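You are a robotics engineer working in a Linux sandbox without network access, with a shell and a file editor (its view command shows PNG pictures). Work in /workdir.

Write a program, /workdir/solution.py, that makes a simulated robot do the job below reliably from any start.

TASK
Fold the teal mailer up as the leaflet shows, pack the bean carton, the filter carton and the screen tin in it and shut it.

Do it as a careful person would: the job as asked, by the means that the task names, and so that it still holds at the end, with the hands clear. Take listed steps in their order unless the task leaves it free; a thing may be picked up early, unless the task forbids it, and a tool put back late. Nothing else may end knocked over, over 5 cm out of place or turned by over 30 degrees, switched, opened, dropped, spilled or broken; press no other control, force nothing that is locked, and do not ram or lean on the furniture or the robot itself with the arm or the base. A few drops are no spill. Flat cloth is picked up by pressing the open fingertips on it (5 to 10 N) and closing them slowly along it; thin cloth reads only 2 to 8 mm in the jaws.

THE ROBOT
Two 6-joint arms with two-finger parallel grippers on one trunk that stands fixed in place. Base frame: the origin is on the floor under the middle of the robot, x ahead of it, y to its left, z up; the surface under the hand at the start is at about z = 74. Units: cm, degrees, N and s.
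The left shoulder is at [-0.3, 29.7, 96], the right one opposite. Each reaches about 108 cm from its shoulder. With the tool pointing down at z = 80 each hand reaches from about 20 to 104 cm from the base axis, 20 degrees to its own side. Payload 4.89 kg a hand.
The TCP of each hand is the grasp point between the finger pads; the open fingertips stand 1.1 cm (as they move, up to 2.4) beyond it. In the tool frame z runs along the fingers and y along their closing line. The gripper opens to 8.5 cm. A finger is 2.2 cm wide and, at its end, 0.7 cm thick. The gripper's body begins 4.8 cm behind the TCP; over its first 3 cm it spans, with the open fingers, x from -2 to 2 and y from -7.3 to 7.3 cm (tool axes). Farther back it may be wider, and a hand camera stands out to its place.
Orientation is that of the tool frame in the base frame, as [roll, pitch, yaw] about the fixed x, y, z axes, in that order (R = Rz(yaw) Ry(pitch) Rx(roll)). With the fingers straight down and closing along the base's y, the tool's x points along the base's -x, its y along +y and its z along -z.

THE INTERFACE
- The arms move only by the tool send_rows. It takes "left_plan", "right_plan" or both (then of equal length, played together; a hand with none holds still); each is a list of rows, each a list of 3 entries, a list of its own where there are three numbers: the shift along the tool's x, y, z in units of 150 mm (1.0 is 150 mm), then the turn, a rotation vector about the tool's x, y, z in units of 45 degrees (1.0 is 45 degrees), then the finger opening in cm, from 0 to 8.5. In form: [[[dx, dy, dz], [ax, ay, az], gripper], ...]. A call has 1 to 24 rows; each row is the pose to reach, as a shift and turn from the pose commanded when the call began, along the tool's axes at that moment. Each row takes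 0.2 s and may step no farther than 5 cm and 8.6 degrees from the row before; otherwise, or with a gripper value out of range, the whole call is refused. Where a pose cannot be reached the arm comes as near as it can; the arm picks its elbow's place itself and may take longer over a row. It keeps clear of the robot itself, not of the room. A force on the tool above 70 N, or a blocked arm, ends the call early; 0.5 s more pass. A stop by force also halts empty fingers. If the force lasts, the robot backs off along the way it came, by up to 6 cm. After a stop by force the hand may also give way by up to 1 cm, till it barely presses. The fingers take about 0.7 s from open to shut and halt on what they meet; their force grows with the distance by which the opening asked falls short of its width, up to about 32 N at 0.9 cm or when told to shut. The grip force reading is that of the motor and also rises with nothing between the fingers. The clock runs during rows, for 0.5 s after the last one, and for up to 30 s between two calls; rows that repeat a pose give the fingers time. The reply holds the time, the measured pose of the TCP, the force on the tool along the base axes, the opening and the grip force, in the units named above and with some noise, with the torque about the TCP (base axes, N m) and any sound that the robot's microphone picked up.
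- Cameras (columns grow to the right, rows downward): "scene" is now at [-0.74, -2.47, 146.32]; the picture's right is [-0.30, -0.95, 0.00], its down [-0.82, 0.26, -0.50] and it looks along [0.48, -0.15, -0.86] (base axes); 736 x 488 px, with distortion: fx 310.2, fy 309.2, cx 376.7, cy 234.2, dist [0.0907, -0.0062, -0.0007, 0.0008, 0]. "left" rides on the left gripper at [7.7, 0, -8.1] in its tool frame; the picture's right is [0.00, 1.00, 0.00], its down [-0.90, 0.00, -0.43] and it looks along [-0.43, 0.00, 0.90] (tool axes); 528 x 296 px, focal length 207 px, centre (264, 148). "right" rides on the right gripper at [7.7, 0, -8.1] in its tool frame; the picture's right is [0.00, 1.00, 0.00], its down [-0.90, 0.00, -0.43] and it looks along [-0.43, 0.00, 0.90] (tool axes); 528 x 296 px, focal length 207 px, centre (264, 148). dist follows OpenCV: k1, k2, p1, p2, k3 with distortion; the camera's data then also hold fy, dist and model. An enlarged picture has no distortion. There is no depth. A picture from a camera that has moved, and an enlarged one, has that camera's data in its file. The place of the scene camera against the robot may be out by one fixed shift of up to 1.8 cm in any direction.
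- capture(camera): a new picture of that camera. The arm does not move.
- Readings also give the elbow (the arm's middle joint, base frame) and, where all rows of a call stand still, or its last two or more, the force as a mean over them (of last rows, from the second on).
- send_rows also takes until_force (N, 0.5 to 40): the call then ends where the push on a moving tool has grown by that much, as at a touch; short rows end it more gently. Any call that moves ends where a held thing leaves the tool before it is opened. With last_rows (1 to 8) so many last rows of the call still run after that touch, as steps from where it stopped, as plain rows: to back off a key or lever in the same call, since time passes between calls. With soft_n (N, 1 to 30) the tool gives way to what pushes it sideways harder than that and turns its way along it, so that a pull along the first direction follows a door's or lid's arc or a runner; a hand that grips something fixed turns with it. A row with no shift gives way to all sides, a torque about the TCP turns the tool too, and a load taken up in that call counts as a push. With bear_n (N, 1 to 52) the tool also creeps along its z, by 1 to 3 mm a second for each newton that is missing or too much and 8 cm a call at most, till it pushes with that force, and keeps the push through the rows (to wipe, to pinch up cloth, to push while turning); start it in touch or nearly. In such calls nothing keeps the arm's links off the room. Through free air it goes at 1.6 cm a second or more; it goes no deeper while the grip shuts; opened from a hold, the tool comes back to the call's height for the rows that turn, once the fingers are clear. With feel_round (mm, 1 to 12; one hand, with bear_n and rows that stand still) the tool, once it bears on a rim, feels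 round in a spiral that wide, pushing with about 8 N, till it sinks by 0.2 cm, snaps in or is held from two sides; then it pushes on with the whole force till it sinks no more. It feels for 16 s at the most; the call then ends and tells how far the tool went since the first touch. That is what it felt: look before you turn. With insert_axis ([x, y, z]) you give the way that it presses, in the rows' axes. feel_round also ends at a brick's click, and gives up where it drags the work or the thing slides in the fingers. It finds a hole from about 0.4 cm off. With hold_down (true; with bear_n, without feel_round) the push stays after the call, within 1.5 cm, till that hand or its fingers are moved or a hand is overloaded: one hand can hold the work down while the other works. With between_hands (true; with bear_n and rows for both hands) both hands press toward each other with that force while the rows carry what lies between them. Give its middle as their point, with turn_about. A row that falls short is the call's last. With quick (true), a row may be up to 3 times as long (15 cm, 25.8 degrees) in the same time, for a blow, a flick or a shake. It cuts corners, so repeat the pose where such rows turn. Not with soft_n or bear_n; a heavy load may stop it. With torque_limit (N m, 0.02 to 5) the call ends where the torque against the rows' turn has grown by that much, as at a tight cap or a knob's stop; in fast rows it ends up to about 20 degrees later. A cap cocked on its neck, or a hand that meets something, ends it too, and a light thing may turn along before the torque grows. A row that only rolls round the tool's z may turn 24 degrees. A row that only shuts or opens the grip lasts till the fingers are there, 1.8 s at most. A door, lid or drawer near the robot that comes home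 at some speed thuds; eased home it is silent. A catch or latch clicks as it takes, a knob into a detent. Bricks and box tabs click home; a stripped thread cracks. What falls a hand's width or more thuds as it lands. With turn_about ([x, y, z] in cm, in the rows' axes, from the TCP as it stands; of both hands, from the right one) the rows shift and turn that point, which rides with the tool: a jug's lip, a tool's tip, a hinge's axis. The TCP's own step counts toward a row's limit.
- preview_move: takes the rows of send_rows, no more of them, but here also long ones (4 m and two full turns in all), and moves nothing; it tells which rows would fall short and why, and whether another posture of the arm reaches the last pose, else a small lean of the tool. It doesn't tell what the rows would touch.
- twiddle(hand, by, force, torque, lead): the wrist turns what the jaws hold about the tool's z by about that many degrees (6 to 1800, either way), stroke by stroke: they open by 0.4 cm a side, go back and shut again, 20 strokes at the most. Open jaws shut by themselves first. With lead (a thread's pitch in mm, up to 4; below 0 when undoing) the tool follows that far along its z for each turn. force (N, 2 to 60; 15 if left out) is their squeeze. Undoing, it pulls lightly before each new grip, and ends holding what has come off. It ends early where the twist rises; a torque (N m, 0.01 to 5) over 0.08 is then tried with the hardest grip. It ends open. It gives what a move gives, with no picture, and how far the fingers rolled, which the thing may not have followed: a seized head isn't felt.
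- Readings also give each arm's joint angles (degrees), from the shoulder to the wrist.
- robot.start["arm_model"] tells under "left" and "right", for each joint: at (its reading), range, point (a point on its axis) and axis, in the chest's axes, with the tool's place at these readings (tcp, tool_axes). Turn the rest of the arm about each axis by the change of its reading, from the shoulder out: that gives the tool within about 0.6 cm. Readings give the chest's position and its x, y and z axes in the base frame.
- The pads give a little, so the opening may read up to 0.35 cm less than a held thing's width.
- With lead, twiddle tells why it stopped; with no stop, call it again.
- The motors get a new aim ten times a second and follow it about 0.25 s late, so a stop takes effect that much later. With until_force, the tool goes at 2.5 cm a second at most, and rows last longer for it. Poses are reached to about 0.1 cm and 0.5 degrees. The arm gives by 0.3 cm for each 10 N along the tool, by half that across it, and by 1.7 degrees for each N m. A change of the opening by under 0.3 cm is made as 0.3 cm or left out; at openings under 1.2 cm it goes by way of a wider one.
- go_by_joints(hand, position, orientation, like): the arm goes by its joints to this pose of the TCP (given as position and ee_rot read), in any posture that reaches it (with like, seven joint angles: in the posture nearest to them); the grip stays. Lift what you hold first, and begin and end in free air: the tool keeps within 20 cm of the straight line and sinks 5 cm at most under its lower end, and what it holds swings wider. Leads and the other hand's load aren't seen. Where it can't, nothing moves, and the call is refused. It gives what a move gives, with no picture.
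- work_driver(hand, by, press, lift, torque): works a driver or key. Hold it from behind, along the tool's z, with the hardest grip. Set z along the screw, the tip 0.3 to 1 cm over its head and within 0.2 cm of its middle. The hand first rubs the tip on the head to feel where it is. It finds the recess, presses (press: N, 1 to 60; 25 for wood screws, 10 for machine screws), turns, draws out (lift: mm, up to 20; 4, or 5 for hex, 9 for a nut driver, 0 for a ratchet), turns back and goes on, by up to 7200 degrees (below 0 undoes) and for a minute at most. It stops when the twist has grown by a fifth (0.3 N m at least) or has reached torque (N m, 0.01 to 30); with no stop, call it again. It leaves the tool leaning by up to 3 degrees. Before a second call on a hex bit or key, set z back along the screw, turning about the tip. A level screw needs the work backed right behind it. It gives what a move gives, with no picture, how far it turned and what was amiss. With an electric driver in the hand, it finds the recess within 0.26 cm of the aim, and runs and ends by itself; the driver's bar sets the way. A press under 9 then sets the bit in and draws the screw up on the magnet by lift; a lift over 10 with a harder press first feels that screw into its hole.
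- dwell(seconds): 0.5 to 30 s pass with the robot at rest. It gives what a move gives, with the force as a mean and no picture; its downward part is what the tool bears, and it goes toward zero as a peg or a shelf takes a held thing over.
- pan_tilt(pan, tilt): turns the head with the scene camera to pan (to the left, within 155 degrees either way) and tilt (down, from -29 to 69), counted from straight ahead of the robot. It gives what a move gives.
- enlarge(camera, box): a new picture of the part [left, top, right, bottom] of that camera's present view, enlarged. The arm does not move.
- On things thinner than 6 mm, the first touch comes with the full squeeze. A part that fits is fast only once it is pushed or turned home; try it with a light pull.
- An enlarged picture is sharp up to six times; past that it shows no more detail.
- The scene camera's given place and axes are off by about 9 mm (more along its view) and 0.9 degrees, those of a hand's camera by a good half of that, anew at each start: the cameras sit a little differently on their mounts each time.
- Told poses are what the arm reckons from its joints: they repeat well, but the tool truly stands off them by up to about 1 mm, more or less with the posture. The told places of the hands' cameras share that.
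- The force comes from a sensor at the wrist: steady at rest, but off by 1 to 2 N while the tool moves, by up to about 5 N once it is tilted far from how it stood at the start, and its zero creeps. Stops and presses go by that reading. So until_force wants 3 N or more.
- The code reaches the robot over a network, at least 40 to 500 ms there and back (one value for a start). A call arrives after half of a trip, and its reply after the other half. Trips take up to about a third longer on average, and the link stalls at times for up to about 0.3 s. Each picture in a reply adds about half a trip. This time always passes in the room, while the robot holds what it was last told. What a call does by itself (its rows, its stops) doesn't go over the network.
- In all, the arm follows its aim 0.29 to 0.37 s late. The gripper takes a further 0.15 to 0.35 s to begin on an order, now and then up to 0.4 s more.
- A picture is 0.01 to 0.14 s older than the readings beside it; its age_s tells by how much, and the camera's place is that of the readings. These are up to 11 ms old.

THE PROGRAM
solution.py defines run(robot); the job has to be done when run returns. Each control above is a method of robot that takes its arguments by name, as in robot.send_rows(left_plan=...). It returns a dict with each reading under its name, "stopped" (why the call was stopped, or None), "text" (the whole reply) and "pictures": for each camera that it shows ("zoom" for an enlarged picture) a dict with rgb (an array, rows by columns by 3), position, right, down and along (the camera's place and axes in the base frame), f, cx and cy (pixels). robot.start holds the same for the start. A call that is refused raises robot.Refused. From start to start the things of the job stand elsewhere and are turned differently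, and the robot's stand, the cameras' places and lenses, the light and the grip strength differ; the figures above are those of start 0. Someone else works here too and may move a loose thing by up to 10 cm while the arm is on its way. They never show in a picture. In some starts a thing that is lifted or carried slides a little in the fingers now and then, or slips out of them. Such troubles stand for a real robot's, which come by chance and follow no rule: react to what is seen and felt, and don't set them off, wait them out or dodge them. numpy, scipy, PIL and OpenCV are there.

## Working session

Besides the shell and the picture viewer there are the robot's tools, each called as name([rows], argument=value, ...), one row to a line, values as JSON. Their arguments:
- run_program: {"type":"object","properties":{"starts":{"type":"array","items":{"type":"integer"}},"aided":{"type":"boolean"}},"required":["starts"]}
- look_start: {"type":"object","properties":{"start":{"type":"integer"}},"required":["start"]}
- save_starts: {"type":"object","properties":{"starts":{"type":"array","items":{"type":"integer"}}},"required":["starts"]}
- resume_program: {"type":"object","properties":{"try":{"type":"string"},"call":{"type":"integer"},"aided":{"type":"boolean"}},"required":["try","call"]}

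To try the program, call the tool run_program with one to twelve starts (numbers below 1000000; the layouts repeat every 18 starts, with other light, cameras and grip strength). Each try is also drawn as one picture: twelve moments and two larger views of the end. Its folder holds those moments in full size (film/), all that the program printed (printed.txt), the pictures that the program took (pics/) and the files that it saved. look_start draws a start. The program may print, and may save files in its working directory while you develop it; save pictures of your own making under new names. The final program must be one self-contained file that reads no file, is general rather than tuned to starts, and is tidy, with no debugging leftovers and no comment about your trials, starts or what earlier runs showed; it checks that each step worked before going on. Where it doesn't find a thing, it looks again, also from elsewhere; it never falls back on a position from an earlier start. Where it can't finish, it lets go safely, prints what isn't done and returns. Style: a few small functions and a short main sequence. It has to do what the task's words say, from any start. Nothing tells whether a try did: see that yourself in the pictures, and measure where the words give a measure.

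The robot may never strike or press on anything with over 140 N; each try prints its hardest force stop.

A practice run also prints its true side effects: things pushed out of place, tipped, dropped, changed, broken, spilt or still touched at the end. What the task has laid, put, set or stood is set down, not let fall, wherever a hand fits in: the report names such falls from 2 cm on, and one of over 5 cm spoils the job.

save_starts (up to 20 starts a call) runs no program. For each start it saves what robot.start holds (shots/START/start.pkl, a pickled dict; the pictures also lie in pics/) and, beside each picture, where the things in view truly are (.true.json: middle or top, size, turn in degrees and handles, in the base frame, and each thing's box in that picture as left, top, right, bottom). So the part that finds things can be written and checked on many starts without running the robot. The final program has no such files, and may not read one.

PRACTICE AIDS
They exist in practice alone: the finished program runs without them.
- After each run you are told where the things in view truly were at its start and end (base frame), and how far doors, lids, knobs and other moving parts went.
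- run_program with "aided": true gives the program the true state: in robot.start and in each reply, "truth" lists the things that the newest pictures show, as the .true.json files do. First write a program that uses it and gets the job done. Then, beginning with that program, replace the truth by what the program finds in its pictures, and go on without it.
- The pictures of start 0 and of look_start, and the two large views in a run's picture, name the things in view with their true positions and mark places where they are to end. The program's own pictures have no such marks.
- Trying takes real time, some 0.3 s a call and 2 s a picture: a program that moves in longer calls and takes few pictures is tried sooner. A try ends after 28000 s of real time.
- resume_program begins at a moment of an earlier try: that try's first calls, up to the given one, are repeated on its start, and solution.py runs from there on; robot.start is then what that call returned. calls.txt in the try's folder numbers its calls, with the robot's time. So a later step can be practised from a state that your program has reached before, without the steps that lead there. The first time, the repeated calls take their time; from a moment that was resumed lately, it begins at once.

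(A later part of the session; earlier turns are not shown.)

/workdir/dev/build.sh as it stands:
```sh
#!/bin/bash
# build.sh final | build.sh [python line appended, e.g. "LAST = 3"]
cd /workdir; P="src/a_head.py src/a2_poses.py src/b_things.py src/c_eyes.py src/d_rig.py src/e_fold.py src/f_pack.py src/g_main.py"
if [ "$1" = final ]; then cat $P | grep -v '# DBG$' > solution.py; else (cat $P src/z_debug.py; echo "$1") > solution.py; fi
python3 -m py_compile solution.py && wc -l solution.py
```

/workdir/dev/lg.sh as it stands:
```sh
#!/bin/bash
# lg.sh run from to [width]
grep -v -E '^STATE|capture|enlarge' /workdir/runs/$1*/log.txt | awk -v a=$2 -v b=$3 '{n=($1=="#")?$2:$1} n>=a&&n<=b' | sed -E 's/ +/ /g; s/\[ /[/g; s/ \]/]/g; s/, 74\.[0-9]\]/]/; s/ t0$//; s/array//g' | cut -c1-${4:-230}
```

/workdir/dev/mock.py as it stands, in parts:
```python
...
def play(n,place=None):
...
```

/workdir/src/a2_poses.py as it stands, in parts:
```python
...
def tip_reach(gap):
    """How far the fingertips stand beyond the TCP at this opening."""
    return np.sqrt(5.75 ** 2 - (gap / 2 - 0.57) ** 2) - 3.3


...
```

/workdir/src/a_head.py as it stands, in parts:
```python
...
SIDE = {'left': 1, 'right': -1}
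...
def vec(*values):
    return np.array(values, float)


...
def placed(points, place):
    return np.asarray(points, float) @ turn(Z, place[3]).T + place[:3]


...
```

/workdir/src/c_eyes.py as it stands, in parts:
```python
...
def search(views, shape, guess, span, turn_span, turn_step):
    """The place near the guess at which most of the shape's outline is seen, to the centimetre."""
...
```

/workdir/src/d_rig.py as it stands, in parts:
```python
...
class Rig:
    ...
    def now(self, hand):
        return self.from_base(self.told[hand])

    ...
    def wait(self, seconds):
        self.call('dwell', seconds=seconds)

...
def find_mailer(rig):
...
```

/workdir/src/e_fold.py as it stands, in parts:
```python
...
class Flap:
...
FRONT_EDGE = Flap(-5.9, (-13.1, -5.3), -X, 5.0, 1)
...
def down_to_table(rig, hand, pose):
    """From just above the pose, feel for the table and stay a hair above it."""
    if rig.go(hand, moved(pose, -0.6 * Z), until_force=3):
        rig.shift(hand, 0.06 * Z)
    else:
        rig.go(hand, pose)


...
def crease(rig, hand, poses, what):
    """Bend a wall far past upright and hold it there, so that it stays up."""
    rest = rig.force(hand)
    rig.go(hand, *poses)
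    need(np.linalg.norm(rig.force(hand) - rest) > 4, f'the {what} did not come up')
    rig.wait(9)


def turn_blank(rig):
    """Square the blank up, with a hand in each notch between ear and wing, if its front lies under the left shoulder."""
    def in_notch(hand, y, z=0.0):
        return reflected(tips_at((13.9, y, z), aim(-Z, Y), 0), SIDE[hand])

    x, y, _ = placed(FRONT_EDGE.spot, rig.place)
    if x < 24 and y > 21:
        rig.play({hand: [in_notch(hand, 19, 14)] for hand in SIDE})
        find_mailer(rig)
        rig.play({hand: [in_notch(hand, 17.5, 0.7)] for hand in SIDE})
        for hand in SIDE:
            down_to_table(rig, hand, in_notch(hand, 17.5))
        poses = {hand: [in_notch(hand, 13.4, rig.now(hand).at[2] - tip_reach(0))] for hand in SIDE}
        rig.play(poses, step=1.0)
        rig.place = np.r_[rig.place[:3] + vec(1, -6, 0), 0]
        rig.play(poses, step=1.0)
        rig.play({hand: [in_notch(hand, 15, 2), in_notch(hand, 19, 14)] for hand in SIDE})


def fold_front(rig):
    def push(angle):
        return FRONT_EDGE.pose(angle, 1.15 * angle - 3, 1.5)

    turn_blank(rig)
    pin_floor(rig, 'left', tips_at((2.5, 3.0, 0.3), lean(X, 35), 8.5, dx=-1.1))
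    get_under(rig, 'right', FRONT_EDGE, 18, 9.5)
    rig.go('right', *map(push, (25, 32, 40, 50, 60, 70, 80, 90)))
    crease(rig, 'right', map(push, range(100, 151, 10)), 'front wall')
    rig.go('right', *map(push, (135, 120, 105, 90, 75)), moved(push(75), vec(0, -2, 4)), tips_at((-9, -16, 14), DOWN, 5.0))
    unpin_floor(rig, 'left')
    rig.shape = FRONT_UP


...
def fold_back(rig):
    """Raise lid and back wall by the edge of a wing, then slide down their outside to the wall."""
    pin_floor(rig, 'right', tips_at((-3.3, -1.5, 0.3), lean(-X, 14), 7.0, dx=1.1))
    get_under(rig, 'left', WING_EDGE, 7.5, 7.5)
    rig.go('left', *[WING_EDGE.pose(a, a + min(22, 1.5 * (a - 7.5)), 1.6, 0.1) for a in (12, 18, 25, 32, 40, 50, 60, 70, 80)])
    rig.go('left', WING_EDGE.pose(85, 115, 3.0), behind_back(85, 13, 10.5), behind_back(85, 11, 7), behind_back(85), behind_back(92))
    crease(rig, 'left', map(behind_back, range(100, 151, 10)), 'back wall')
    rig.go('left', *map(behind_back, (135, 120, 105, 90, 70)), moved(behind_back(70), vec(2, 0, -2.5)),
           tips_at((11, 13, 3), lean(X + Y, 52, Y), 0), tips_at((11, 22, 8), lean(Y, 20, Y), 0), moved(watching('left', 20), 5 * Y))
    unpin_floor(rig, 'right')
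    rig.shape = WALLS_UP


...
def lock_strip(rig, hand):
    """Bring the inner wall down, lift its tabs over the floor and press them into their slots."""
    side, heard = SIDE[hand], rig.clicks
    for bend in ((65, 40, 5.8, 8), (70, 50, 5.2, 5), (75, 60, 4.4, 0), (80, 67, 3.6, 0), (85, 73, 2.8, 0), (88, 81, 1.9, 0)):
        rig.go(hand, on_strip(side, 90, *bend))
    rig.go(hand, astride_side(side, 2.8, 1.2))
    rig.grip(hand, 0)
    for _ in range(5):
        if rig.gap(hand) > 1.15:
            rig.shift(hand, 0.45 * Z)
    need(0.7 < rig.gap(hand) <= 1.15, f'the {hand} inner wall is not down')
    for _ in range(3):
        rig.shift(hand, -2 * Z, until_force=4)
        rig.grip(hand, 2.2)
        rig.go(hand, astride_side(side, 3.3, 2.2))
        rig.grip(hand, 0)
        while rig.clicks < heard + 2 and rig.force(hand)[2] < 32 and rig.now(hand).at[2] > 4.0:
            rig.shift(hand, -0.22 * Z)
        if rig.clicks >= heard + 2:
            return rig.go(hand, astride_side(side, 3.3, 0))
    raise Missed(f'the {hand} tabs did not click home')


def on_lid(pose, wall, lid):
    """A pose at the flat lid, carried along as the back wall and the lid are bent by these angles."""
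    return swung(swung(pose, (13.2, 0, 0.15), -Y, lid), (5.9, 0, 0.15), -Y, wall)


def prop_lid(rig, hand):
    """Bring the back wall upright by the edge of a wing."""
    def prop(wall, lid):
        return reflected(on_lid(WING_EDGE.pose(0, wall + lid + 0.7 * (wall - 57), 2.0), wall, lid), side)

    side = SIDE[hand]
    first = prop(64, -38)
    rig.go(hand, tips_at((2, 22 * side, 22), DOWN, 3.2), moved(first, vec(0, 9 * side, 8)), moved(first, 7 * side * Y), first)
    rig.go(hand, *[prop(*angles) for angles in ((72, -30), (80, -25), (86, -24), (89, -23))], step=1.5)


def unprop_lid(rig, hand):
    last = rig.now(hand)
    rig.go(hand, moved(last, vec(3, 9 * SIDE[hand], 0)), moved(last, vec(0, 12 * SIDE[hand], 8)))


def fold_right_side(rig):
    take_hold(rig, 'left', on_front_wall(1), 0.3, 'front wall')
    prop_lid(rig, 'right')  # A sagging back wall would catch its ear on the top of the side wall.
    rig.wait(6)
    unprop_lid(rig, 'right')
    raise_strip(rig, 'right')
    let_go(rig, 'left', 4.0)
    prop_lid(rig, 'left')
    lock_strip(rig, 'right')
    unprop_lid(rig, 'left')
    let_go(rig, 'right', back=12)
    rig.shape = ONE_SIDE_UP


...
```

```bash
cd /workdir; for s in 14 3 0 4 11 12; do echo "-- $s"; grep -E 'MISSED|area|in hand|lid \[' runs/043_start$s/log.txt | sed 's/|.*//' | cut -c1-140; done; dev/lg.sh 043_start12 96 170 215 | sed -E 's/ (lfe|lbe|rfe|llw|rlw|tf)=[-0-9]+//g'
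```

```text
-- 14
# 247 in hand [ 0.12  0.05 -0.44] 0.1 seen 26 true [40.8, 11.3, 84.4] -173.0 t0 
# 254 area 36 true [45.2, 11.9, 75.2] -173.0 t0 
# 271 in hand [ 0.15  0.03 -0.24] 0.2 seen 22 true [40.9, 11.2, 84.4] 8.0 t0 
# 278 area 40 true [45.3, 11.8, 77.0] 8.0 t0 
# 295 in hand [ 0.08  0.14 -0.46] 0.4 seen 21 true [40.7, 11.3, 84.3] 115.0 t0 
# 302 area 39 true [45.2, 12.0, 78.7] 115.0 t0 
# 309 lid ['.#############......................................####', '.################....................................###'] 
# 338 lid ['....................................................####', '....................................................####'] 
-- 3
# 249 in hand [-0.09  0.1  -0.39] 0.2 seen 28 true [49.3, 14.9, 84.3] 9.0 t0 
# 256 area 35 true [53.8, 15.6, 75.2] 9.0 t0 
# 273 in hand [-0.04  0.21 -0.26] -0.4 seen 24 true [49.4, 14.9, 84.3] -171.0 t0 
# 280 area 44 true [54.0, 15.7, 77.0] -171.0 t0 
# 295 MISSED the fingers missed the screen tin 
# 314 in hand [ 0.15  0.2  -0.29] 0.2 seen 21 true [49.5, 14.9, 84.5] 101.0 t0 
# 321 area 42 true [53.8, 15.7, 78.7] 101.0 t0 
# 328 lid ['##.############.....................................####', '#.########.....#.....................................#..'] 
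# 356 lid ['.....................................................###', '....................................................####'] 
-- 0
# 250 in hand [-0.13 -0.26 -0.47] -0.3 seen 31 true [41.3, 7.9, 84.2] -6.0 t0 
# 257 area 40 true [46.0, 7.4, 75.2] -6.0 t0 
# 274 in hand [ 0.06 -0.12 -0.11] -0.1 seen 25 true [41.5, 8.0, 84.4] 174.0 t0 
# 281 area 40 true [46.0, 7.5, 77.0] 174.0 t0 
# 298 in hand [-0.   -0.32 -0.42] 0.2 seen 20 true [41.4, 7.8, 84.2] 59.0 t0 
# 305 area 44 true [45.8, 7.5, 78.7] 59.0 t0 
# 312 lid ['..#############.....................................####', '#..#########...#.....................................##.'] 
# 339 lid ['....................................................####', '.....................................................###'] 
-- 4
# 28 MISSED a pose is out of reach 
# 284 in hand [ 0.06 -0.19 -0.31] 0.2 seen 28 true [41.6, 27.0, 84.3] -3.0 t0 
# 291 area 41 true [46.0, 26.7, 75.2] -3.0 t0 
# 308 in hand [ 0.42 -0.16 -0.1 ] -0.3 seen 26 true [42.0, 27.1, 84.3] 176.0 t0 
# 315 area 40 true [46.1, 26.8, 77.0] 176.0 t0 
# 332 in hand [-0.06 -0.29 -0.4 ] -0.1 seen 20 true [41.5, 26.9, 84.1] -149.0 t0 
# 339 area 54 true [46.1, 26.7, 78.7] -149.0 t0 
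# 346 lid ['.#############.......................................###', '##..######.####......................................##.'] 
# 373 lid ['....................................................####', '.....................................................###'] 
-- 11
# 246 in hand [ 0.07  0.25 -0.42] 0.2 seen 26 true [49.7, 25.9, 84.4] -171.0 t0 
# 253 area 37 true [54.2, 26.6, 75.2] -171.0 t0 
# 270 in hand [-0.11  0.19 -0.4 ] 0.5 seen 23 true [49.5, 25.8, 84.2] -170.0 t0 
# 277 area 40 true [54.1, 26.5, 77.0] -170.0 t0 
# 294 in hand [ 0.16  0.3  -0.4 ] -0.1 seen 20 true [49.7, 25.9, 84.3] 18.0 t0 
# 301 area 40 true [54.1, 26.6, 78.7] 18.0 t0 
# 308 lid ['###############......................................###', '###############.....................................####'] 
# 336 lid ['....................................................####', '.....................................................###'] 
-- 12
# 168 MISSED the right tabs did not click home 
# 180 MISSED the fingers missed the front wall 
# 190 MISSED the fingers missed the front wall 
# 96 ear check [-1 -1 -1] | bw=69 fw=90 rbe=77 @[51.9, 4.1] 5
# 96 ear check [-1 -1 -1] | bw=69 fw=90 rbe=77 @[51.9, 4.1] 5
97 t240 let_go:411 l [-5.99 4.51 4.45] F[1.3 -0.4 0.1] g4.0 | bw=69 fw=87 rbe=77 @[51.9, 4.1] 5
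98 t242 let_go:412 l [-5.98 8.37 12.58] F[0.9 0. -0.1] g4.0 | fw=87 rbe=77 @[51.9, 4.1] 5
# 98 == fold_right_side () | fw=87 rbe=77 @[51.9, 4.1] 5
99 t244 come_over:450 l [-5.92 10.59 17.4] F[0.3 -0.2 0.1] g6.0 r [1.95 -18.99 28.03] F[-0. -0.1 0.1] g6.08 | bw=69 fw=87 l=-28 @[51.9, 4.1] 5
# 102 mailer [51.76 4.04 74. 4.71] seen 170 each [(([0.04, 0.07, -0.03]), 71), (([-0.11, 0.21, -0.04]), 34), (([0. , -0.09, -0.01]), 65)] | bw=69 fw=87 l=-28 @[51.9, 4.1] 5
103 t248 take_hold:457 l [-5.97 4.79 4.76] F[0.9 -0.1 0.2] g6.0 | bw=69 fw=87 l=-28 rbe=77 @[51.9, 4.1] 5
104 t250 take_hold:458 l [-5.97 4.58 4.28] F[1. 0. -0.2] g0.28 | bw=68 fw=90 l=-28 rbe=77 @[51.7, 4.1] 5
105 t251 take_hold:458 l [-5.97 4.58 4.28] F[0.8 0.3 -0.2] g0.28 | bw=68 fw=90 l=-28 rbe=77 @[51.7, 4.1] 5
106 t257 prop_lid:738 r [18.57 -12.06 8.53] F[1.5 -1.6 0.3] g3.16 | bw=69 fw=90 l=-29 rbe=77 @[51.8, 4.3] 6
107 t259 prop_lid:739 r [10.35 -11.41 13.79] F[1.8 0.5 -0.9] g3.16 | bw=90 fw=90 l=-26 rbe=77 @[51.7, 4.1] 5
108 t266 fold_right_side:750 dwell | bw=90 fw=90 l=-26 rbe=77 @[51.7, 4.1] 5
109 t268 unprop_lid:744 r [10.37 -23.37 21.85] F[1.8 0.5 -0.9] g3.16 | bw=75 fw=90 l=-26 rbe=77 @[51.7, 4.1] 5
110 t272 raise_strip:696 l [-5.89 5.35 5.09] F[1.5 0.5 -0.3] g0.28 r [-3.1 -25.2 2.41] F[1.9 0.4 0.3] g0.0 | bw=74 fw=90 low=8 @[51.8, 4.3, 75.8] 5 t9
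111 t274 raise_strip:697 l [-5.94 4.57 4.29] F[1.3 3.5 0.5] g0.28 r [-3.04 -24.48 2.42] F[2.1 -2.1 0.4] g0.0 | bw=73 fw=90 rbe=77 riw=9 row=10 rwt=9 @[51.7, 4.1] 5
112 t276 raise_strip:698 r [-3.11 -11.2 12.47] F[1.3 0.1 0.1] g0.0 | bw=70 fw=90 rbe=86 riw=6 row=82 rwt=7 @[51.7, 4.1] 5
113 t278 raise_strip:700 r [-3.09 -8.12 7.63] F[1.1 -0.1 3.4] g5.84 | bw=70 fw=90 rbe=98 riw=24 row=89 rwt=62 @[51.7, 4.1] 5
114 t280 let_go:411 l [-5.98 4.64 4.5] F[0.1 0.3 0.3] g4.0 | bw=70 fw=88 rbe=98 riw=24 row=89 rwt=62 @[51.7, 4.1] 5
115 t282 let_go:412 l [-5.9 8.41 12.55] F[0.6 -0.2 -0.5] g4.0 | bw=70 fw=88 rbe=97 riw=25 row=89 rwt=62 @[51.7, 4.1] 5
116 t287 prop_lid:738 l [18.53 12. 8.62] F[0.7 -0.1 0.2] g3.2 | bw=70 fw=88 l=-27 rbe=97 riw=24 row=89 rwt=62 @[51.9, 4.0] 2
117 t289 prop_lid:739 l [10.32 11.31 13.87] F[2. -0.3 0.1] g3.2 | bw=80 fw=87 l=-9 rbe=91 riw=24 row=89 rwt=63 @[51.4, 4.1] 5
118 t291 lock_strip:707 r [-3.08 -8.15 6.49] F[0.5 -1. 2.9] g5.84 | bw=80 fw=87 l=-10 rbe=91 riw=33 row=89 rwt=70 @[51.4, 4.1] 5
119 t292 lock_strip:707 r [-3.05 -8.18 5.62] F[1.3 0.4 2.5] g5.24 | bw=80 fw=87 l=-11 rbe=92 riw=43 row=89 rwt=74 @[51.4, 4.1] 5
120 t294 lock_strip:707 r [-3.1 -8.35 4.87] F[0.8 0.2 2.9] g4.48 | bw=81 fw=87 l=-12 rbe=91 riw=58 row=89 rwt=73 @[51.4, 3.9] 6
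121 t296 lock_strip:707 r [-3.11 -8.6 4.19] F[0.2 -0.1 2.7] g3.64 | bw=81 fw=87 l=-12 rbe=90 riw=70 row=89 rwt=72 @[51.4, 3.8] 6
122 t298 lock_strip:707 r [-3.08 -8.9 3.63] F[0.7 -0.1 3.1] g2.68 | bw=81 fw=87 l=-12 rbe=90 riw=86 row=89 rwt=70 @[51.4, 3.9] 6
123 t300 lock_strip:707 r [-3.05 -9.2 3.29] F[-0.2 0.2 0.7] g2.08 | bw=81 fw=87 l=-13 rbe=89 riw=98 row=89 rwt=67 @[51.4, 3.9] 5 t0 !! ['stopped in row 1 (right hand): the held thing left the tool; the comman
124 t302 lock_strip:707 r [-3.13 -9.03 3.25] F[0.2 -0.6 0.7] g1.96 | bw=82 fw=87 l=-13 rbe=89 riw=99 row=89 rwt=67 @[51.4, 4.1] 5
125 t304 lock_strip:708 r [-3.1 -9.5 2.99] F[-0.9 -0.6 3.4] g1.04 | bw=82 fw=87 l=-13 rbe=90 riw=109 row=90 rwt=69 @[51.4, 4.0] 5
126 t305 lock_strip:709 r [-3.1 -9.52 2.98] F[-1.3 -0.5 5.] g0.92 | bw=82 fw=87 l=-13 rbe=90 riw=111 row=90 rwt=69 @[51.4, 4.1] 5
127 t306 lock_strip:709 r [-3.09 -9.52 2.98] F[-1.7 -1.3 8.4] g0.92 | bw=82 fw=87 l=-13 rbe=90 riw=111 row=90 rwt=69 @[51.4, 4.1] 5
128 t307 lock_strip:715 r [-3.11 -9.53 2.98] F[-0.3 0.1 1.9] g0.92 TOUCH | bw=82 fw=87 l=-13 rbe=90 riw=111 row=90 rwt=69 @[51.4, 4.1] 5
129 t309 lock_strip:716 r [-3.1 -9.5 3.04] F[-0.1 0.6 1.] g2.24 | bw=82 fw=87 l=-14 rbe=89 riw=100 row=89 rwt=64 @[51.4, 3.5] 5
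130 t310 lock_strip:716 r [-3.1 -9.5 3.04] F[-0. 0.8 1.2] g2.24 | bw=82 fw=87 l=-14 rbe=89 riw=100 row=89 rwt=64 @[51.4, 3.5] 5
131 t311 lock_strip:717 r [-3.1 -9.4 3.31] F[0.1 -0. -0.4] g2.24 | bw=82 fw=87 l=-14 rbe=89 riw=100 row=89 rwt=63 @[51.4, 3.6] 5 t1
132 t313 lock_strip:718 r [-3.11 -9.42 3.27] F[0.2 -0.1 0.1] g0.92 | bw=82 fw=86 l=-14 rbe=90 riw=113 row=90 rwt=67 @[51.4, 4.2] 5
133 t314 lock_strip:718 r [-3.1 -9.42 3.27] F[-0.2 0.1 0.1] g0.92 | bw=82 fw=86 l=-14 rbe=90 riw=113 row=90 rwt=67 @[51.4, 4.2] 5
134 t315 lock_strip:720 r [-3.1 -9.4 3.05] F[0. 0.4 0.2] g0.92 | bw=82 fw=86 l=-14 rbe=90 riw=113 row=90 rwt=67 @[51.4, 4.2] 5
135 t316 lock_strip:720 r [-3.08 -9.41 3.] F[-1.2 -0.4 4.5] g0.92 | bw=82 fw=86 l=-14 rbe=90 riw=113 row=90 rwt=67 @[51.5, 4.2] 5
136 t317 lock_strip:720 r [-3.05 -9.4 3.] F[-3.1 -1.1 10.8] g0.92 | bw=82 fw=86 l=-14 rbe=90 riw=113 row=90 rwt=67 @[51.5, 4.2] 5
137 t318 lock_strip:720 r [-3.02 -9.38 3.01] F[0.1 -1.8 15.9] g0.92 | bw=82 fw=86 l=-13 rbe=90 riw=113 row=90 rwt=67 @[51.5, 4.2] 5
138 t320 lock_strip:720 r [-3.02 -9.38 3.01] F[-4.4 -3.5 21.8] g0.92 | bw=82 fw=86 l=-13 rbe=90 riw=113 row=90 rwt=67 @[51.5, 4.2] 5
139 t321 lock_strip:720 r [-3.01 -9.37 3.] F[-1.5 -2.4 22.9] g0.92 | bw=82 fw=86 l=-13 rbe=90 riw=113 row=90 rwt=67 @[51.5, 4.2] 5
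140 t322 lock_strip:720 r [-3.01 -9.37 2.99] F[-4.6 -3.9 31.2] g0.92 | bw=82 fw=86 l=-13 rbe=90 riw=113 row=90 rwt=67 @[51.5, 4.2] 5
141 t323 lock_strip:720 r [-3. -9.37 2.99] F[-7.5 -4.6 38.1] g0.92 | bw=82 fw=86 l=-13 rbe=90 riw=113 row=90 rwt=67 @[51.5, 4.2] 5
142 t324 lock_strip:715 r [-2.99 -9.36 2.99] F[0.2 0.3 1.8] g0.92 TOUCH | bw=82 fw=86 l=-13 rbe=90 riw=113 row=90 rwt=67 @[51.6, 4.2] 5
143 t326 lock_strip:716 r [-3.09 -9.46 2.97] F[0.1 0.2 -0.2] g2.24 | bw=82 fw=86 l=-14 rbe=89 riw=102 row=89 rwt=63 @[51.5, 3.6] 5
144 t327 lock_strip:716 r [-3.09 -9.45 2.98] F[0. 0.4 -0.4] g2.24 | bw=82 fw=86 l=-14 rbe=89 riw=102 row=89 rwt=62 @[51.5, 3.6] 5
145 t328 lock_strip:717 r [-3.23 -9.52 3.25] F[-0.3 0.2 -0.8] g2.24 | bw=82 fw=86 l=-14 rbe=89 riw=102 row=89 rwt=62 @[51.3, 3.4] 5 t1
146 t330 lock_strip:718 r [-3.23 -9.54 3.19] F[-0. -0.1 -0.4] g0.92 | bw=82 fw=86 l=-13 rbe=90 riw=115 row=90 rwt=64 @[51.4, 4.0] 5 t1
147 t332 lock_strip:718 r [-3.23 -9.54 3.19] F[0.1 0.1 -0.5] g0.92 | bw=82 fw=86 l=-13 rbe=90 riw=115 row=90 rwt=64 @[51.4, 4.0] 5 t1
148 t333 lock_strip:720 r [-3.21 -9.52 3.06] F[-0.1 -0.8 -0.1] g0.92 | bw=82 fw=86 l=-13 rbe=90 riw=115 row=90 rwt=65 @[51.4, 4.0] 5
149 t334 lock_strip:720 r [-3.22 -9.52 2.97] F[-1.1 0.2 3.] g0.92 | bw=82 fw=86 l=-13 rbe=90 riw=115 row=90 rwt=65 @[51.4, 4.0] 5
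150 t335 lock_strip:720 r [-3.19 -9.51 2.97] F[-0. -0.4 7.5] g0.92 | bw=82 fw=86 l=-13 rbe=90 riw=115 row=90 rwt=65 @[51.5, 4.1] 5
151 t336 lock_strip:720 r [-3.19 -9.52 2.96] F[-2.1 -1.7 13.7] g0.92 | bw=82 fw=86 l=-13 rbe=90 riw=115 row=90 rwt=65 @[51.5, 4.1] 5
152 t337 lock_strip:720 r [-3.18 -9.51 2.96] F[-3.1 -2.2 17.] g0.92 | bw=82 fw=86 l=-13 rbe=90 riw=115 row=90 rwt=65 @[51.5, 4.1] 5
153 t339 lock_strip:720 r [-3.18 -9.5 2.96] F[-5.6 -3.3 25.3] g0.92 | bw=82 fw=86 l=-13 rbe=90 riw=115 row=90 rwt=65 @[51.5, 4.1] 5
154 t340 lock_strip:720 r [-3.15 -9.49 2.96] F[-7.2 -4.1 29.8] g0.92 | bw=82 fw=86 l=-13 rbe=90 riw=115 row=90 rwt=65 @[51.5, 4.1] 5
155 t341 lock_strip:720 r [-3.14 -9.49 2.95] F[-8.6 -4.4 33.7] g0.92 | bw=82 fw=86 l=-13 rbe=90 riw=115 row=90 rwt=65 @[51.5, 4.1] 5
156 t342 lock_strip:715 r [-3.12 -9.48 2.96] F[0.4 -0. 0.3] g0.92 TOUCH | bw=82 fw=86 l=-13 rbe=90 riw=115 row=90 rwt=65 @[51.5, 4.1] 5
157 t344 lock_strip:716 r [-3.13 -9.47 3.01] F[0. 0.2 0.4] g2.24 | bw=82 fw=86 l=-13 rbe=89 riw=103 row=89 rwt=61 @[51.5, 3.5] 5
158 t345 lock_strip:716 r [-3.13 -9.47 3.01] F[-0. -0.1 0.3] g2.24 | bw=82 fw=86 l=-13 rbe=89 riw=103 row=89 rwt=61 @[51.5, 3.5] 5
159 t346 lock_strip:717 r [-3.19 -9.48 3.3] F[-0.3 -0.2 -0.7] g2.24 | bw=82 fw=86 l=-13 rbe=89 riw=103 row=89 rwt=61 @[51.4, 3.5] 5 t1
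160 t348 lock_strip:718 r [-3.19 -9.49 3.23] F[-0.1 -0.1 -0.6] g0.92 | bw=82 fw=86 l=-13 rbe=90 riw=116 row=90 rwt=64 @[51.4, 4.1] 5 t1
161 t349 lock_strip:718 r [-3.19 -9.49 3.23] F[-0.1 -0.2 -0.3] g0.92 | bw=82 fw=86 l=-13 rbe=90 riw=116 row=90 rwt=64 @[51.4, 4.1] 5 t1
162 t350 lock_strip:720 r [-3.13 -9.47 3.06] F[0. 0.5 0.9] g0.92 | bw=82 fw=86 l=-13 rbe=90 riw=116 row=90 rwt=64 @[51.4, 4.1] 5
163 t352 lock_strip:720 r [-3.15 -9.46 3.01] F[-1.2 -0.1 4.9] g0.92 | bw=82 fw=86 l=-13 rbe=90 riw=116 row=90 rwt=64 @[51.4, 4.1] 5
164 t353 lock_strip:720 r [-3.14 -9.45 3.01] F[-3.2 -0.9 12.2] g0.92 | bw=82 fw=86 l=-13 rbe=90 riw=116 row=90 rwt=64 @[51.4, 4.1] 5
165 t354 lock_strip:720 r [-3.11 -9.46 3.01] F[-0.5 0.2 16.5] g0.92 | bw=82 fw=86 l=-13 rbe=90 riw=116 row=90 rwt=64 @[51.5, 4.1] 5
166 t355 lock_strip:720 r [-3.11 -9.45 3.01] F[-1.6 -2.3 21.3] g0.92 | bw=82 fw=86 l=-13 rbe=90 riw=116 row=90 rwt=64 @[51.5, 4.1] 5
167 t356 lock_strip:720 r [-3.11 -9.45 3.01] F[-3.2 -3. 25.4] g0.92 | bw=82 fw=86 l=-13 rbe=90 riw=116 row=90 rwt=64 @[51.5, 4.1] 5
168 t358 lock_strip:720 r [-3.13 -9.47 3.03] F[-4. -1.4 33.] g0.92 | bw=82 fw=86 l=-13 rbe=90 riw=116 row=90 rwt=64 @[51.5, 4.1] 5
# 168 MISSED the right tabs did not click home | bw=82 fw=86 l=-13 rbe=90 riw=116 row=90 rwt=64 @[51.5, 4.1] 5
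169 t359 let_go:411 l [10.4 11.41 14.11] F[1.6 0.3 0.7] g5.2 | bw=82 fw=86 l=-13 rbe=90 riw=116 row=90 rwt=64 @[51.5, 4.1] 5
170 t362 let_go:412 l [13.68 14.56 21.87] F[1.4 0.1 -0.1] g5.2 | bw=82 fw=86 l=-13 rbe=90 riw=116 row=90 rwt=64 @[51.5, 4.1] 5
```

```bash
cd /workdir; cat > dev/ser.py <<'E'
import sys,re
# ser.py run key[,key] from_fn to_fn : series of angles
run,keys,a,b=sys.argv[1:5]; on=False; out=[]; last=None
for l in open(f'/workdir/runs/{run}/log.txt'):
    if l.startswith('STATE'): continue
    if a in l: on=True
    if on and b in l: break
    if not on or l.startswith('#') or 'capture' in l or 'enlarge' in l: continue
    w=l.split(); v='/'.join((re.search(rf'\b{k}=(-?\d+)',l) or [0,'_'])[1] for k in keys.split(','))
    fn=w[2].split(':')[0]
    out.append((f' |{fn}@{w[1]} ' if fn!=last else ' ')+v); last=fn
print(run,''.join(out))
E
for s in 12 11; do python3 dev/ser.py 043_start$s bw "== fold_back" "== fold_right_side"; done; for s in 14 3 0 4 11 12; do python3 dev/ser.py 043_start$s bw,rwt "== fold_right_side" "lock_strip:715"; done
```

```text
043_start12  |come_over@t73 _ |pin_floor@t78 _ _ _ |get_under@t88 _ |down_to_table@t89 _ _ |lean_on@t92 _ _ _ |get_under@t96 5 2 |fold_back@t102 66 90 |crease@t109 140 141 |fold_back@t124 76 |unpin_floor@t125 76 76 76 |come_over@t132 76 |take_hold@t136 76 75 75 |fold_ear@t144 84 83 80 74 69 68 69 69 69 69 69 69 |fold_ears@t182 69 |let_go@t184 69 _ |come_over@t188 69 |take_hold@t192 69 68 68 |fold_ear@t200 84 83 80 74 68 68 68 68 68 68 68 69 |fold_ears@t238 69 |let_go@t240 69 _
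043_start11  |come_over@t63 _ |pin_floor@t67 _ _ _ |get_under@t75 _ |down_to_table@t77 _ _ |lean_on@t79 _ _ _ |get_under@t82 5 2 |fold_back@t88 69 90 |crease@t94 140 142 |fold_back@t109 76 |unpin_floor@t110 76 76 76 |come_over@t117 76 |take_hold@t120 76 75 75 |slide_into_reach@t123 74 |fold_ear@t128 83 84 80 75 71 70 70 70 70 70 70 70 |fold_ears@t163 70 |let_go@t164 70 _ |come_over@t167 70 |take_hold@t170 70 70 70 |fold_ear@t178 84 84 81 73 73 70 70 70 70 70 70 70 |fold_ears@t213 70 |let_go@t214 70 _
043_start14  |come_over@t222 69/_ |take_hold@t225 69/_ 69/_ 69/_ |prop_lid@t233 69/_ 91/_ |fold_right_side@t242 91/_ |unprop_lid@t244 75/_ |raise_strip@t247 74/_ 73/8 71/7 71/61 |let_go@t254 71/61 71/61 |prop_lid@t261 71/61 89/63 |lock_strip@t264 89/77 89/91 89/98 89/98 89/98 89/98 89/94 89/93 89/93 89/92 90/70
043_start3  |come_over@t252 68/_ |take_hold@t256 68/_ 68/_ 68/_ |prop_lid@t264 68/_ 91/_ |fold_right_side@t274 91/_ |unprop_lid@t276 76/_ |raise_strip@t279 74/_ 74/8 72/7 72/64 |let_go@t288 72/64 72/64 |prop_lid@t295 72/64 84/66 |lock_strip@t299 85/79 85/93 85/96 86/97 86/98 86/97 87/91 87/90 87/90 87/88 87/71
043_start0  |come_over@t241 69/_ |take_hold@t245 69/_ 69/_ 69/_ |prop_lid@t253 70/_ 91/_ |fold_right_side@t262 91/_ |unprop_lid@t264 76/_ |raise_strip@t268 73/_ 73/9 70/7 70/62 |let_go@t275 70/62 70/62 |prop_lid@t282 70/62 89/63 |lock_strip@t286 89/78 89/92 89/98 89/98 89/98 89/97 89/92 89/92 89/91 89/90 89/81 91/70
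043_start4  |come_over@t310 70/_ |take_hold@t314 70/_ 70/_ 70/_ |prop_lid@t323 70/_ 91/_ |fold_right_side@t332 91/_ |unprop_lid@t334 76/_ |raise_strip@t338 74/_ 73/9 72/7 72/63 |let_go@t346 72/64 72/64 |prop_lid@t352 72/64 89/65 |lock_strip@t356 89/79 89/93 89/99 89/99 89/99 89/98 89/92 89/92 89/92 89/91 89/82 90/71
043_start11  |come_over@t217 70/_ |take_hold@t220 70/_ 70/_ 70/_ |prop_lid@t228 70/_ 91/_ |fold_right_side@t237 91/_ |unprop_lid@t239 75/_ |raise_strip@t242 74/_ 73/10 72/7 72/63 |let_go@t249 72/64 72/64 |prop_lid@t255 72/64 89/66 |lock_strip@t258 89/80 89/93 89/99 89/99 89/99 89/97 89/90 89/90 89/89 90/70
043_start12  |come_over@t244 69/_ |take_hold@t248 69/_ 68/_ 68/_ |prop_lid@t257 69/_ 90/_ |fold_right_side@t266 90/_ |unprop_lid@t268 75/_ |raise_strip@t272 74/_ 73/9 70/7 70/62 |let_go@t280 70/62 70/62 |prop_lid@t287 70/62 80/63 |lock_strip@t291 80/70 80/74 81/73 81/72 81/70 81/67 82/67 82/69 82/69 82/69
```

```bash
cd /workdir; dev/lg.sh 043_start4 9 48 330 | cut -c1-330 | grep -E '^#|!!|turn_blank|get_under' | cut -c1-260; dev/lg.sh 043_start3 284 304 150 | sed 's/|.*//'; dev/lg.sh 043_start12 36 52 130 | grep -E 'crease|fold_back'; grep STATE runs/043_start12/log.txt | cut -c1-30
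```

```text
9 t22 turn_blank:565 l [13.91 18.99 13.99] F[0.2 -0.1 0.2] g0.0 r [13.96 -18.98 13.96] F[-0.1 -0. 0.9] g0.0 | @[34.3, 27.3] -25
# 12 mailer [34.57 27.32 74. -24.86] seen 350 each [(([-0.03, -0. , 0.02]), 173), (([0.09, 0.06, 0.08]), 118), (([-0.01, -0.12, -0.06]), 73)] | @[34.3, 27.3] -25
13 t27 turn_blank:567 l [13.86 17.52 0.67] F[-0.3 0.2 0.1] g0.0 r [13.82 -17.51 0.72] F[0.1 -0.3 0.7] g0.0 | @[34.3, 27.3] -25
18 t34 turn_blank:571 l [13.87 13.38 0.01] F[0. 0.7 0.] g0.0 r [13.84 -13.43 0.06] F[-0.3 -0.5 -0.1] g0.0 | @[34.3, 27.3] -25
19 t37 turn_blank:573 l [13.99 13.33 0.28] F[3. -1. 4.9] g0.0 r [13.91 -13.43 0.28] F[-3.7 1. 7.2] g0.0 | @[34.5, 24.3] -10
20 t39 turn_blank:574 l [13.87 18.99 14.] F[0.5 -0.3 -0.1] g0.0 r [13.88 -19.05 13.98] F[0.5 0.5 0.1] g0.0 | @[34.5, 24.3] -10
# 24 mailer [34.71 24.26 74. -10.23] seen 481 each [(([0.01, 0.01, 0.04]), 189), (([-0.03, -0.02, -0.02]), 152), (([0.01, -0.01, -0.07]), 141)] | @[34.5, 24.3] -10
28 t57 get_under:532 r [-15.03 -6. 3.46] F[0.3 -0.5 0.] g4.98 | @[34.5, 24.3] -10
# 28 MISSED a pose is out of reach | @[34.5, 24.3] -10
# 33 == fold_front () | @[34.5, 24.3] -10
34 t68 turn_blank:565 l [13.92 18.99 13.86] F[-0.1 0.4 0.3] g0.0 r [13.96 -19.03 14.] F[-0.3 -0.1 -0.1] g0.0 | @[34.5, 24.3] -10
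# 37 mailer [34.7 24.3 74. -10.19] seen 361 each [(([-0.03, -0.03, 0.04]), 184), (([0.08, 0.07, 0.12]), 118), (([0.01, -0.17, -0.09]), 68)] | @[34.5, 24.3] -10
38 t73 turn_blank:567 l [13.86 17.47 0.8] F[0.2 -0.1 0.7] g0.0 r [13.81 -17.42 0.69] F[0.2 -0.3 1.] g0.0 | @[34.5, 24.3] -10
43 t80 turn_blank:571 l [13.89 13.36 0.02] F[0.3 0.5 0.2] g0.0 r [13.87 -13.42 0.02] F[-0. -0.9 0.] g0.0 | @[34.5, 24.3] -10
44 t82 turn_blank:573 l [13.88 13.39 0.03] F[0.3 0.8 0.] g0.0 r [13.92 -13.41 0.03] F[-0.9 -0.6 -0.4] g0.0 | @[35.0, 21.2] -5
45 t84 turn_blank:574 l [13.9 19. 13.99] F[0.1 0. -0.3] g0.0 r [13.86 -19.04 13.99] F[-0.2 0.5 0.] g0.0 | @[35.0, 21.2] -5
# 285 mailer [53.41 15.63 74. 9.48] seen 152 each [(([0.02, -0.01, 0.18]), 52), (([0.09, -0.05, 0.79]), 53), (([-0.08, 0.15, -0.11]), 56)] 
286 t601 look_for:843 r [-0.05 -26.05 25.93] F[-0.8 0.1 0.1] g8.47 
# 288 screen tin [73.7 0.63 74. -9.17] seen 48 true [73.6, 0.4] 102.0 t0 
289 t604 pick_up:865 r [17.45 -18.14 9.64] F[-0.2 0. 0.4] g7.0 
# 291 screen tin [73.52 0.64 74. -22.7] seen 49 true [73.6, 0.4] 102.0 t0 
292 t607 pick_up:871 r [17.28 -18.11 5.15] F[-0.6 0.3 0.7] g7.0 
293 t610 pick_up:872 r [17.29 -18.11 0.68] F[-0.8 -0.4 0.1] g7.0 
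294 t611 pick_up:873 r [17.29 -18.11 0.16] F[-0.9 -0.6 0.2] g4.6 
295 t612 pick_up:873 r [17.29 -18.11 0.16] F[-0.8 -0.4 0.2] g4.6 
# 295 MISSED the fingers missed the screen tin 
296 t614 let_go:411 r [17.29 -18.11 0.58] F[-0.9 -0.4 0.2] g6.6 
297 t615 let_go:412 r [17.3 -18.12 9.47] F[-0.3 0.4 0.] g6.6 
298 t619 stand_clear:407 l [1.96 19.07 28.08] F[0.1 0.5 0.4] g6.04 r [1.95 -19.02 27.96] F[-0.3 -0.2 0.1] g6.0 
# 298 == pack screen tin 
299 t620 pack:901 l [1.97 19.06 28.08] F[0.3 0.4 0.1] g6.04 r [1.98 -19.02 27.96] F[-0.2 -0.1 -0.2] g6.0 
# 302 mailer [53.41 15.63 74. 9.64] seen 160 each [(([0.04, -0.01, 0.07]), 53), (([0.03, 0.01, 0.48]), 54), (([-0.05, 0.13, -0.39]), 53)] 
303 t625 look_for:843 r [-0.08 -25.94 25.97] F[-0.3 0.7 0.1] g8.47 
45 t102 fold_back:601 l [9.82 11.4 14.64] F[2.5 -0.1 0.1] g3.24 | bw=66 fw=86 lfe=-10 llw=4 l=25 rfe=-10 @[52.0, 4.1] 4
46 t107 fold_back:602 l [6.43 5.05 5.92] F[5.7 0.5 1.] g0.0 | bw=90 fw=86 lfe=-10 l=11 rfe=-10 @[52.0, 4.1] 5
47 t109 crease:553 l [1.74 5.01 3.92] F[15.8 -0.8 13.2] g0.0 | bw=140 fw=86 lbe=-8 lfe=-10 l=-52 rbe=-8 rfe=-10 @[52.0, 4.2] 5
48 t119 crease:555 dwell | bw=141 fw=86 lbe=-13 lfe=-10 l=-55 rbe=-13 rfe=-10 @[52.0, 4.2] 5
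49 t124 fold_back:604 l [2.11 24.03 20.12] F[-0.2 -0.4 0.1] g6.0 | bw=76 fw=86 lfe=-10 l=-28 rfe=-10 @[52.0, 4.2] 5
STATE {"call": 0, "place": [0.
STATE {"call": 8, "place": [52
STATE {"call": 29, "place": [5
STATE {"call": 52, "place": [5
STATE {"call": 75, "place": [5
STATE {"call": 98, "place": [5
STATE {"call": 173, "place": [
STATE {"call": 183, "place": [
```

```bash
cd /workdir; python3 - <<'E'
p='/workdir/src/e_fold.py'; s=open(p).read()
s=s.replace("crease(rig, 'left', map(behind_back, range(100, 151, 10)), 'back wall')","crease(rig, 'left', map(behind_back, (100, 110, 120, 130, 140, 150, 157)), 'back wall')")
old=s[s.index("    x, y, _ = placed(FRONT_EDGE.spot, rig.place)\n"):s.index("def fold_front")]
new='''    for _ in range(3):
        x, y, _ = placed(FRONT_EDGE.spot, rig.place)
        if x > 24 or y < 21:
            return
        rig.play({hand: [in_notch(hand, 19, 14), in_notch(hand, 17.5, 0.7)] for hand in SIDE})
        for hand in SIDE:
            down_to_table(rig, hand, in_notch(hand, 17.5))
        poses = {hand: [in_notch(hand, 13.4, rig.now(hand).at[2] - tip_reach(0))] for hand in SIDE}
        rig.play(poses, step=1.0)
        rig.place = np.r_[rig.place[:3] + vec(1, -5, 0), 0]
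        rig.play(poses, step=1.0)
        rig.play({hand: [in_notch(hand, 15, 2), in_notch(hand, 19, 14)] for hand in SIDE})
        find_mailer(rig)


'''
s=s.replace(old,new)
s=s.replace('''    prop_lid(rig, 'right')  # A sagging back wall would catch its ear on the top of the side wall.
    rig.wait(6)
    unprop_lid(rig, 'right')
''','')
s=s.replace("((72, -30), (80, -25), (86, -24), (89, -23))","((72, -30), (80, -27), (86, -24), (89, -18))")
open(p,'w').write(s)
E
ST=$(grep 'STATE {"call": 29,' runs/043_start12/log.txt | sed 's/^STATE //'); dev/build.sh "FIRST=2; LAST=6; STATE=$ST"
```

```text
1034 solution.py
```

resume_program(try="043_start12", call=29, aided=true)

```text
start 12: the program ran to its end; ended at 329 s after 121 calls; force stops 0; side effects: none; picture: runs/044_start12/film.png
truly, at the start (base frame, cm): teal mailer middle [52.1, 4.2, 74.1], turned -87.0 degrees; bean carton middle [39.0, -19.2, 74.9], turned -98.0 degrees; teal mailer inside top [52.5, 4.2, 74.3], turned -87.0 degrees; filter carton middle [69.1, -28.7, 74.8], turned -165.0 degrees; screen tin middle [54.0, -29.8, 74.8], turned -68.0 degrees; brew glass middle [65.1, -38.5, 79.0], turned -90.0 degrees; teal mailer back wall middle [61.6, 4.7, 74.1], turned to -0.0 degrees (shut 90.0, open 0.0); coffee flask middle [55.1, -38.6, 77.9], turned -90.0 degrees; water tank middle [65.1, -47.7, 79.6], turned -90.0 degrees; teal mailer left back ear middle [60.8, 16.8, 74.1], turned to 0.0 degrees (shut 90.0, open 0.0); teal mailer lid middle [71.0, 5.3, 74.1], turned to -0.0 degrees (shut 90.0, open 0.0); teal mailer left lid wing middle [70.3, 16.7, 74.1], turned to 0.0 degrees (shut 90.0, open 0.0); glass rack middle [65.1, -43.1, 75.7], turned -90.0 degrees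; teal mailer left outer wall middle [51.3, 17.6, 74.1], turned to -0.0 degrees (shut 90.0, open 0.0); teal mailer right back ear middle [62.2, -7.4, 74.1], turned to 0.0 degrees (shut 90.0, open 0.0); teal mailer right lid wing middle [71.7, -6.1, 74.1], turned to 0.0 degrees (shut 90.0, open 0.0)
truly, at the end (base frame, cm): teal mailer middle [51.4, 4.1, 74.1], turned -85.0 degrees; bean carton middle [39.0, -19.2, 74.9], turned -98.0 degrees; teal mailer inside top [51.8, 4.1, 74.3], turned -85.0 degrees; filter carton middle [69.1, -28.7, 74.8], turned -165.0 degrees; screen tin middle [54.0, -29.8, 74.8], turned -68.0 degrees; teal mailer right wall top middle [52.2, -5.4, 81.5], turned to 80.8 degrees (shut 90.0, open 0.0); teal mailer right lid wing middle [60.8, -6.6, 86.5], turned to -0.0 degrees (shut 90.0, open 0.0); teal mailer right front ear middle [48.8, -5.7, 77.8], turned to 89.5 degrees (shut 90.0, open 0.0); teal mailer right inner wall middle [52.1, -5.0, 78.0], turned to 98.6 degrees (shut 90.0, open 0.0); teal mailer right outer wall middle [52.2, -5.7, 77.8], turned to 89.7 degrees (shut 90.0, open 0.0); teal mailer right back ear middle [55.3, -5.2, 77.6], turned to 89.5 degrees (shut 90.0, open 0.0); teal mailer lid middle [59.9, 4.8, 86.5], turned to -29.9 degrees (shut 90.0, open 0.0); teal mailer front wall middle [45.4, 3.6, 77.8], turned to 88.0 degrees (shut 90.0, open 0.0); teal mailer left lid wing middle [59.0, 16.1, 86.5], turned to 1.4 degrees (shut 90.0, open 0.0); teal mailer tuck flap middle [64.3, 5.1, 94.4], turned to -1.1 degrees (shut 90.0, open 0.0); teal mailer back wall middle [57.2, 4.5, 77.8], turned to 91.0 degrees (shut 90.0, open 0.0)
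truly, parts that move: teal mailer back wall turns from 90 (shut) to 0 (open) degrees: -0 at the start, -0 to 147.3 on the way, 91 at the end; teal mailer left back ear turns from 90 (shut) to 0 (open) degrees: 0 at the start, -27.9 to 135.3 on the way, 76.9 at the end; teal mailer lid turns from 90 (shut) to 0 (open) degrees: -0 at the start, -64 to 31.2 on the way, -29.9 at the end; teal mailer left lid wing turns from 90 (shut) to 0 (open) degrees: 0 at the start, 0 to 7.2 on the way, 1.4 at the end; teal mailer left outer wall turns from 90 (shut) to 0 (open) degrees: -0 at the start, -0 to 8.7 on the way, 0.3 at the end; teal mailer right back ear turns from 90 (shut) to 0 (open) degrees: 0 at the start, -27.9 to 134.7 on the way, 89.5 at the end; teal mailer right lid wing turns from 90 (shut) to 0 (open) degrees: 0 at the start, 0 to 0 on the way, -0 at the end; teal mailer left wall top turns from 90 (shut) to 0 (open) degrees: 0 at the start, -0.1 to 0.2 on the way, 0.2 at the end
```

```bash
cd /workdir; r=$(ls runs | tail -1); python3 dev/ser.py $r bw,l,rwt "== fold_back" "END"; grep -E 'crease|MISSED' runs/$r/log.txt | cut -c1-150
```

```text
044_start12  |come_over@t74 _/_/_ |pin_floor@t78 _/_/_ _/_/_ _/_/_ |get_under@t88 _/_/_ |down_to_table@t89 _/_/_ _/_/_ |lean_on@t92 _/_/_ _/_/_ _/_/_ |get_under@t96 5/4/_ 2/3/_ |fold_back@t102 63/31/_ 90/14/_ |crease@t109 144/-59/_ 147/-64/_ |fold_back@t125 80/-33/_ |unpin_floor@t126 80/-33/_ 80/-33/_ 80/-33/_ |come_over@t133 80/-33/_ |take_hold@t137 80/-33/_ 78/-33/_ 78/-33/_ |fold_ear@t146 83/_/_ 83/_/_ 81/_/_ 75/-34/_ 69/_/_ 69/_/_ 70/_/_ 70/_/_ 70/_/_ 70/_/_ 70/_/_ 70/_/_ |fold_ears@t184 70/_/_ |let_go@t186 71/_/_ _/_/_ |come_over@t190 71/-34/_ |take_hold@t194 71/-34/_ 70/-34/_ 70/-34/_ |fold_ear@t202 82/_/_ 79/_/_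 75/_/_ 73/_/_ 70/_/_ 70/_/_ 71/_/_ 71/_/_ 71/_/_ 71/_/_ 71/_/_ 71/_/_ |fold_ears@t240 71/_/_ |let_go@t242 71/_/_ _/_/_ |come_over@t245 71/-34/_ |take_hold@t250 71/-34/_ 71/-34/_ 71/-34/_ |raise_strip@t257 71/_/_ 71/_/9 71/_/7 71/_/63 |let_go@t266 71/_/63 71/_/63 |prop_lid@t273 71/-34/63 92/-23/64 |lock_strip@t277 91/-23/74 91/-24/74 91/-25/87 91/-25/98 91/-25/98 91/-24/97 91/-24/94 91/-24/94 91/-24/93 91/-24/91 91/-24/89 91/-23/80 91/-22/74 91/-23/69 91/-22/69 91/-26/70 91/-26/70 91/-26/75 91/-24/69 91/-24/69 91/-24/69 91/-24/69 91/-24/69 91/-24/69 91/-23/69 91/-23/70 91/-24/81 91/-26/81 91/-26/81 91/-26/81 91/-24/81 91/-24/81 91/-24/81 |unprop_lid@t325 91/-30/81 |let_go@t327 91/-30/81 91/-30/81
48 t109 crease:553 l [1.53 4.96 3.55] F[17.8 -1.4 18.1] g0.0  | bw=144 fw=86 lbe=-18 lfe=-10 l=-59 rbe=-18 rfe=-10 @[52.0, 4.1, 74.1] 4 t0
49 t119 crease:555 dwell   | bw=147 fw=86 lbe=-28 lfe=-10 l=-64 rbe=-28 rfe=-10 @[52.0, 4.1, 74.1] 4 t0
```

```bash
cd /workdir; cat dev/sweep.py | cut -c1-260 | head -50; grep -n "^def " dev/geo.py | cut -c1-200
```

```text
import sys; sys.path.insert(0,'/workdir/dev'); sys.path.insert(0,'/workdir')
import geo, numpy as np
from solution import *
from scipy.spatial.transform import Rotation as Rot
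np.set_printoptions(precision=1,suppress=True,linewidth=220)
def between(a,b,n):
    w=Rot.from_matrix(a.axes.T@b.axes).as_rotvec()
    return [Pose(a.at+f*(b.at-a.at),a.axes@Rot.from_rotvec(f*w).as_matrix(),a.gap+(b.gap-a.gap)*min(1,2*f)) for f in np.arange(1,n+1)/n]
def sweep(keys,A,n=4,lim=0.6):
    for i,(a,b) in enumerate(zip(keys,keys[1:])):
        for k in between(a,b,n):
            r=geo.near(k,A,lim)
            if r: print(i,k.at+k.axes[:,2]*tip_reach(k.gap),r)
5:def mirror(p): return [(x,-y) for x,y in p]
6:def sym(p): return p+mirror(p)[::-1]
18:def frames(A):
24:def plates(A): return {n:np.array([R@vec(x,y,0.15)+t for x,y in P[n][3]]) for n,(R,t) in frames(A).items()}
25:def box(x0,x1,y0,y1,z0,z1): return np.array([[x,y,z] for x in (x0,x1) for y in (y0,y1) for z in (z0,z1)],float)
26:def link(a,b,w,r):
29:def gripper(gap):
35:def fill(c,step=.35):
41:def cloud(k):
45:def pdist(q,poly):
50:def near(k,A,lim=0.8,other=None):
61:def hull_faces(c): return [c[list(f)] for f in ((0,1,3,2),(4,5,7,6),(0,1,5,4),(2,3,7,6),(0,2,6,4),(1,3,7,5))]
62:def draw(A,keys,views=((-60,25),(0,0),(90,0),(0,90)),size=360,scale=8.5,c=(0,0,9)):
72:def sheet(ims,out):
78:def fk(h,q):
84:def ik(h,p,R,q=None):
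92:def layouts():
98:def reachable(h,k,name=''):
```

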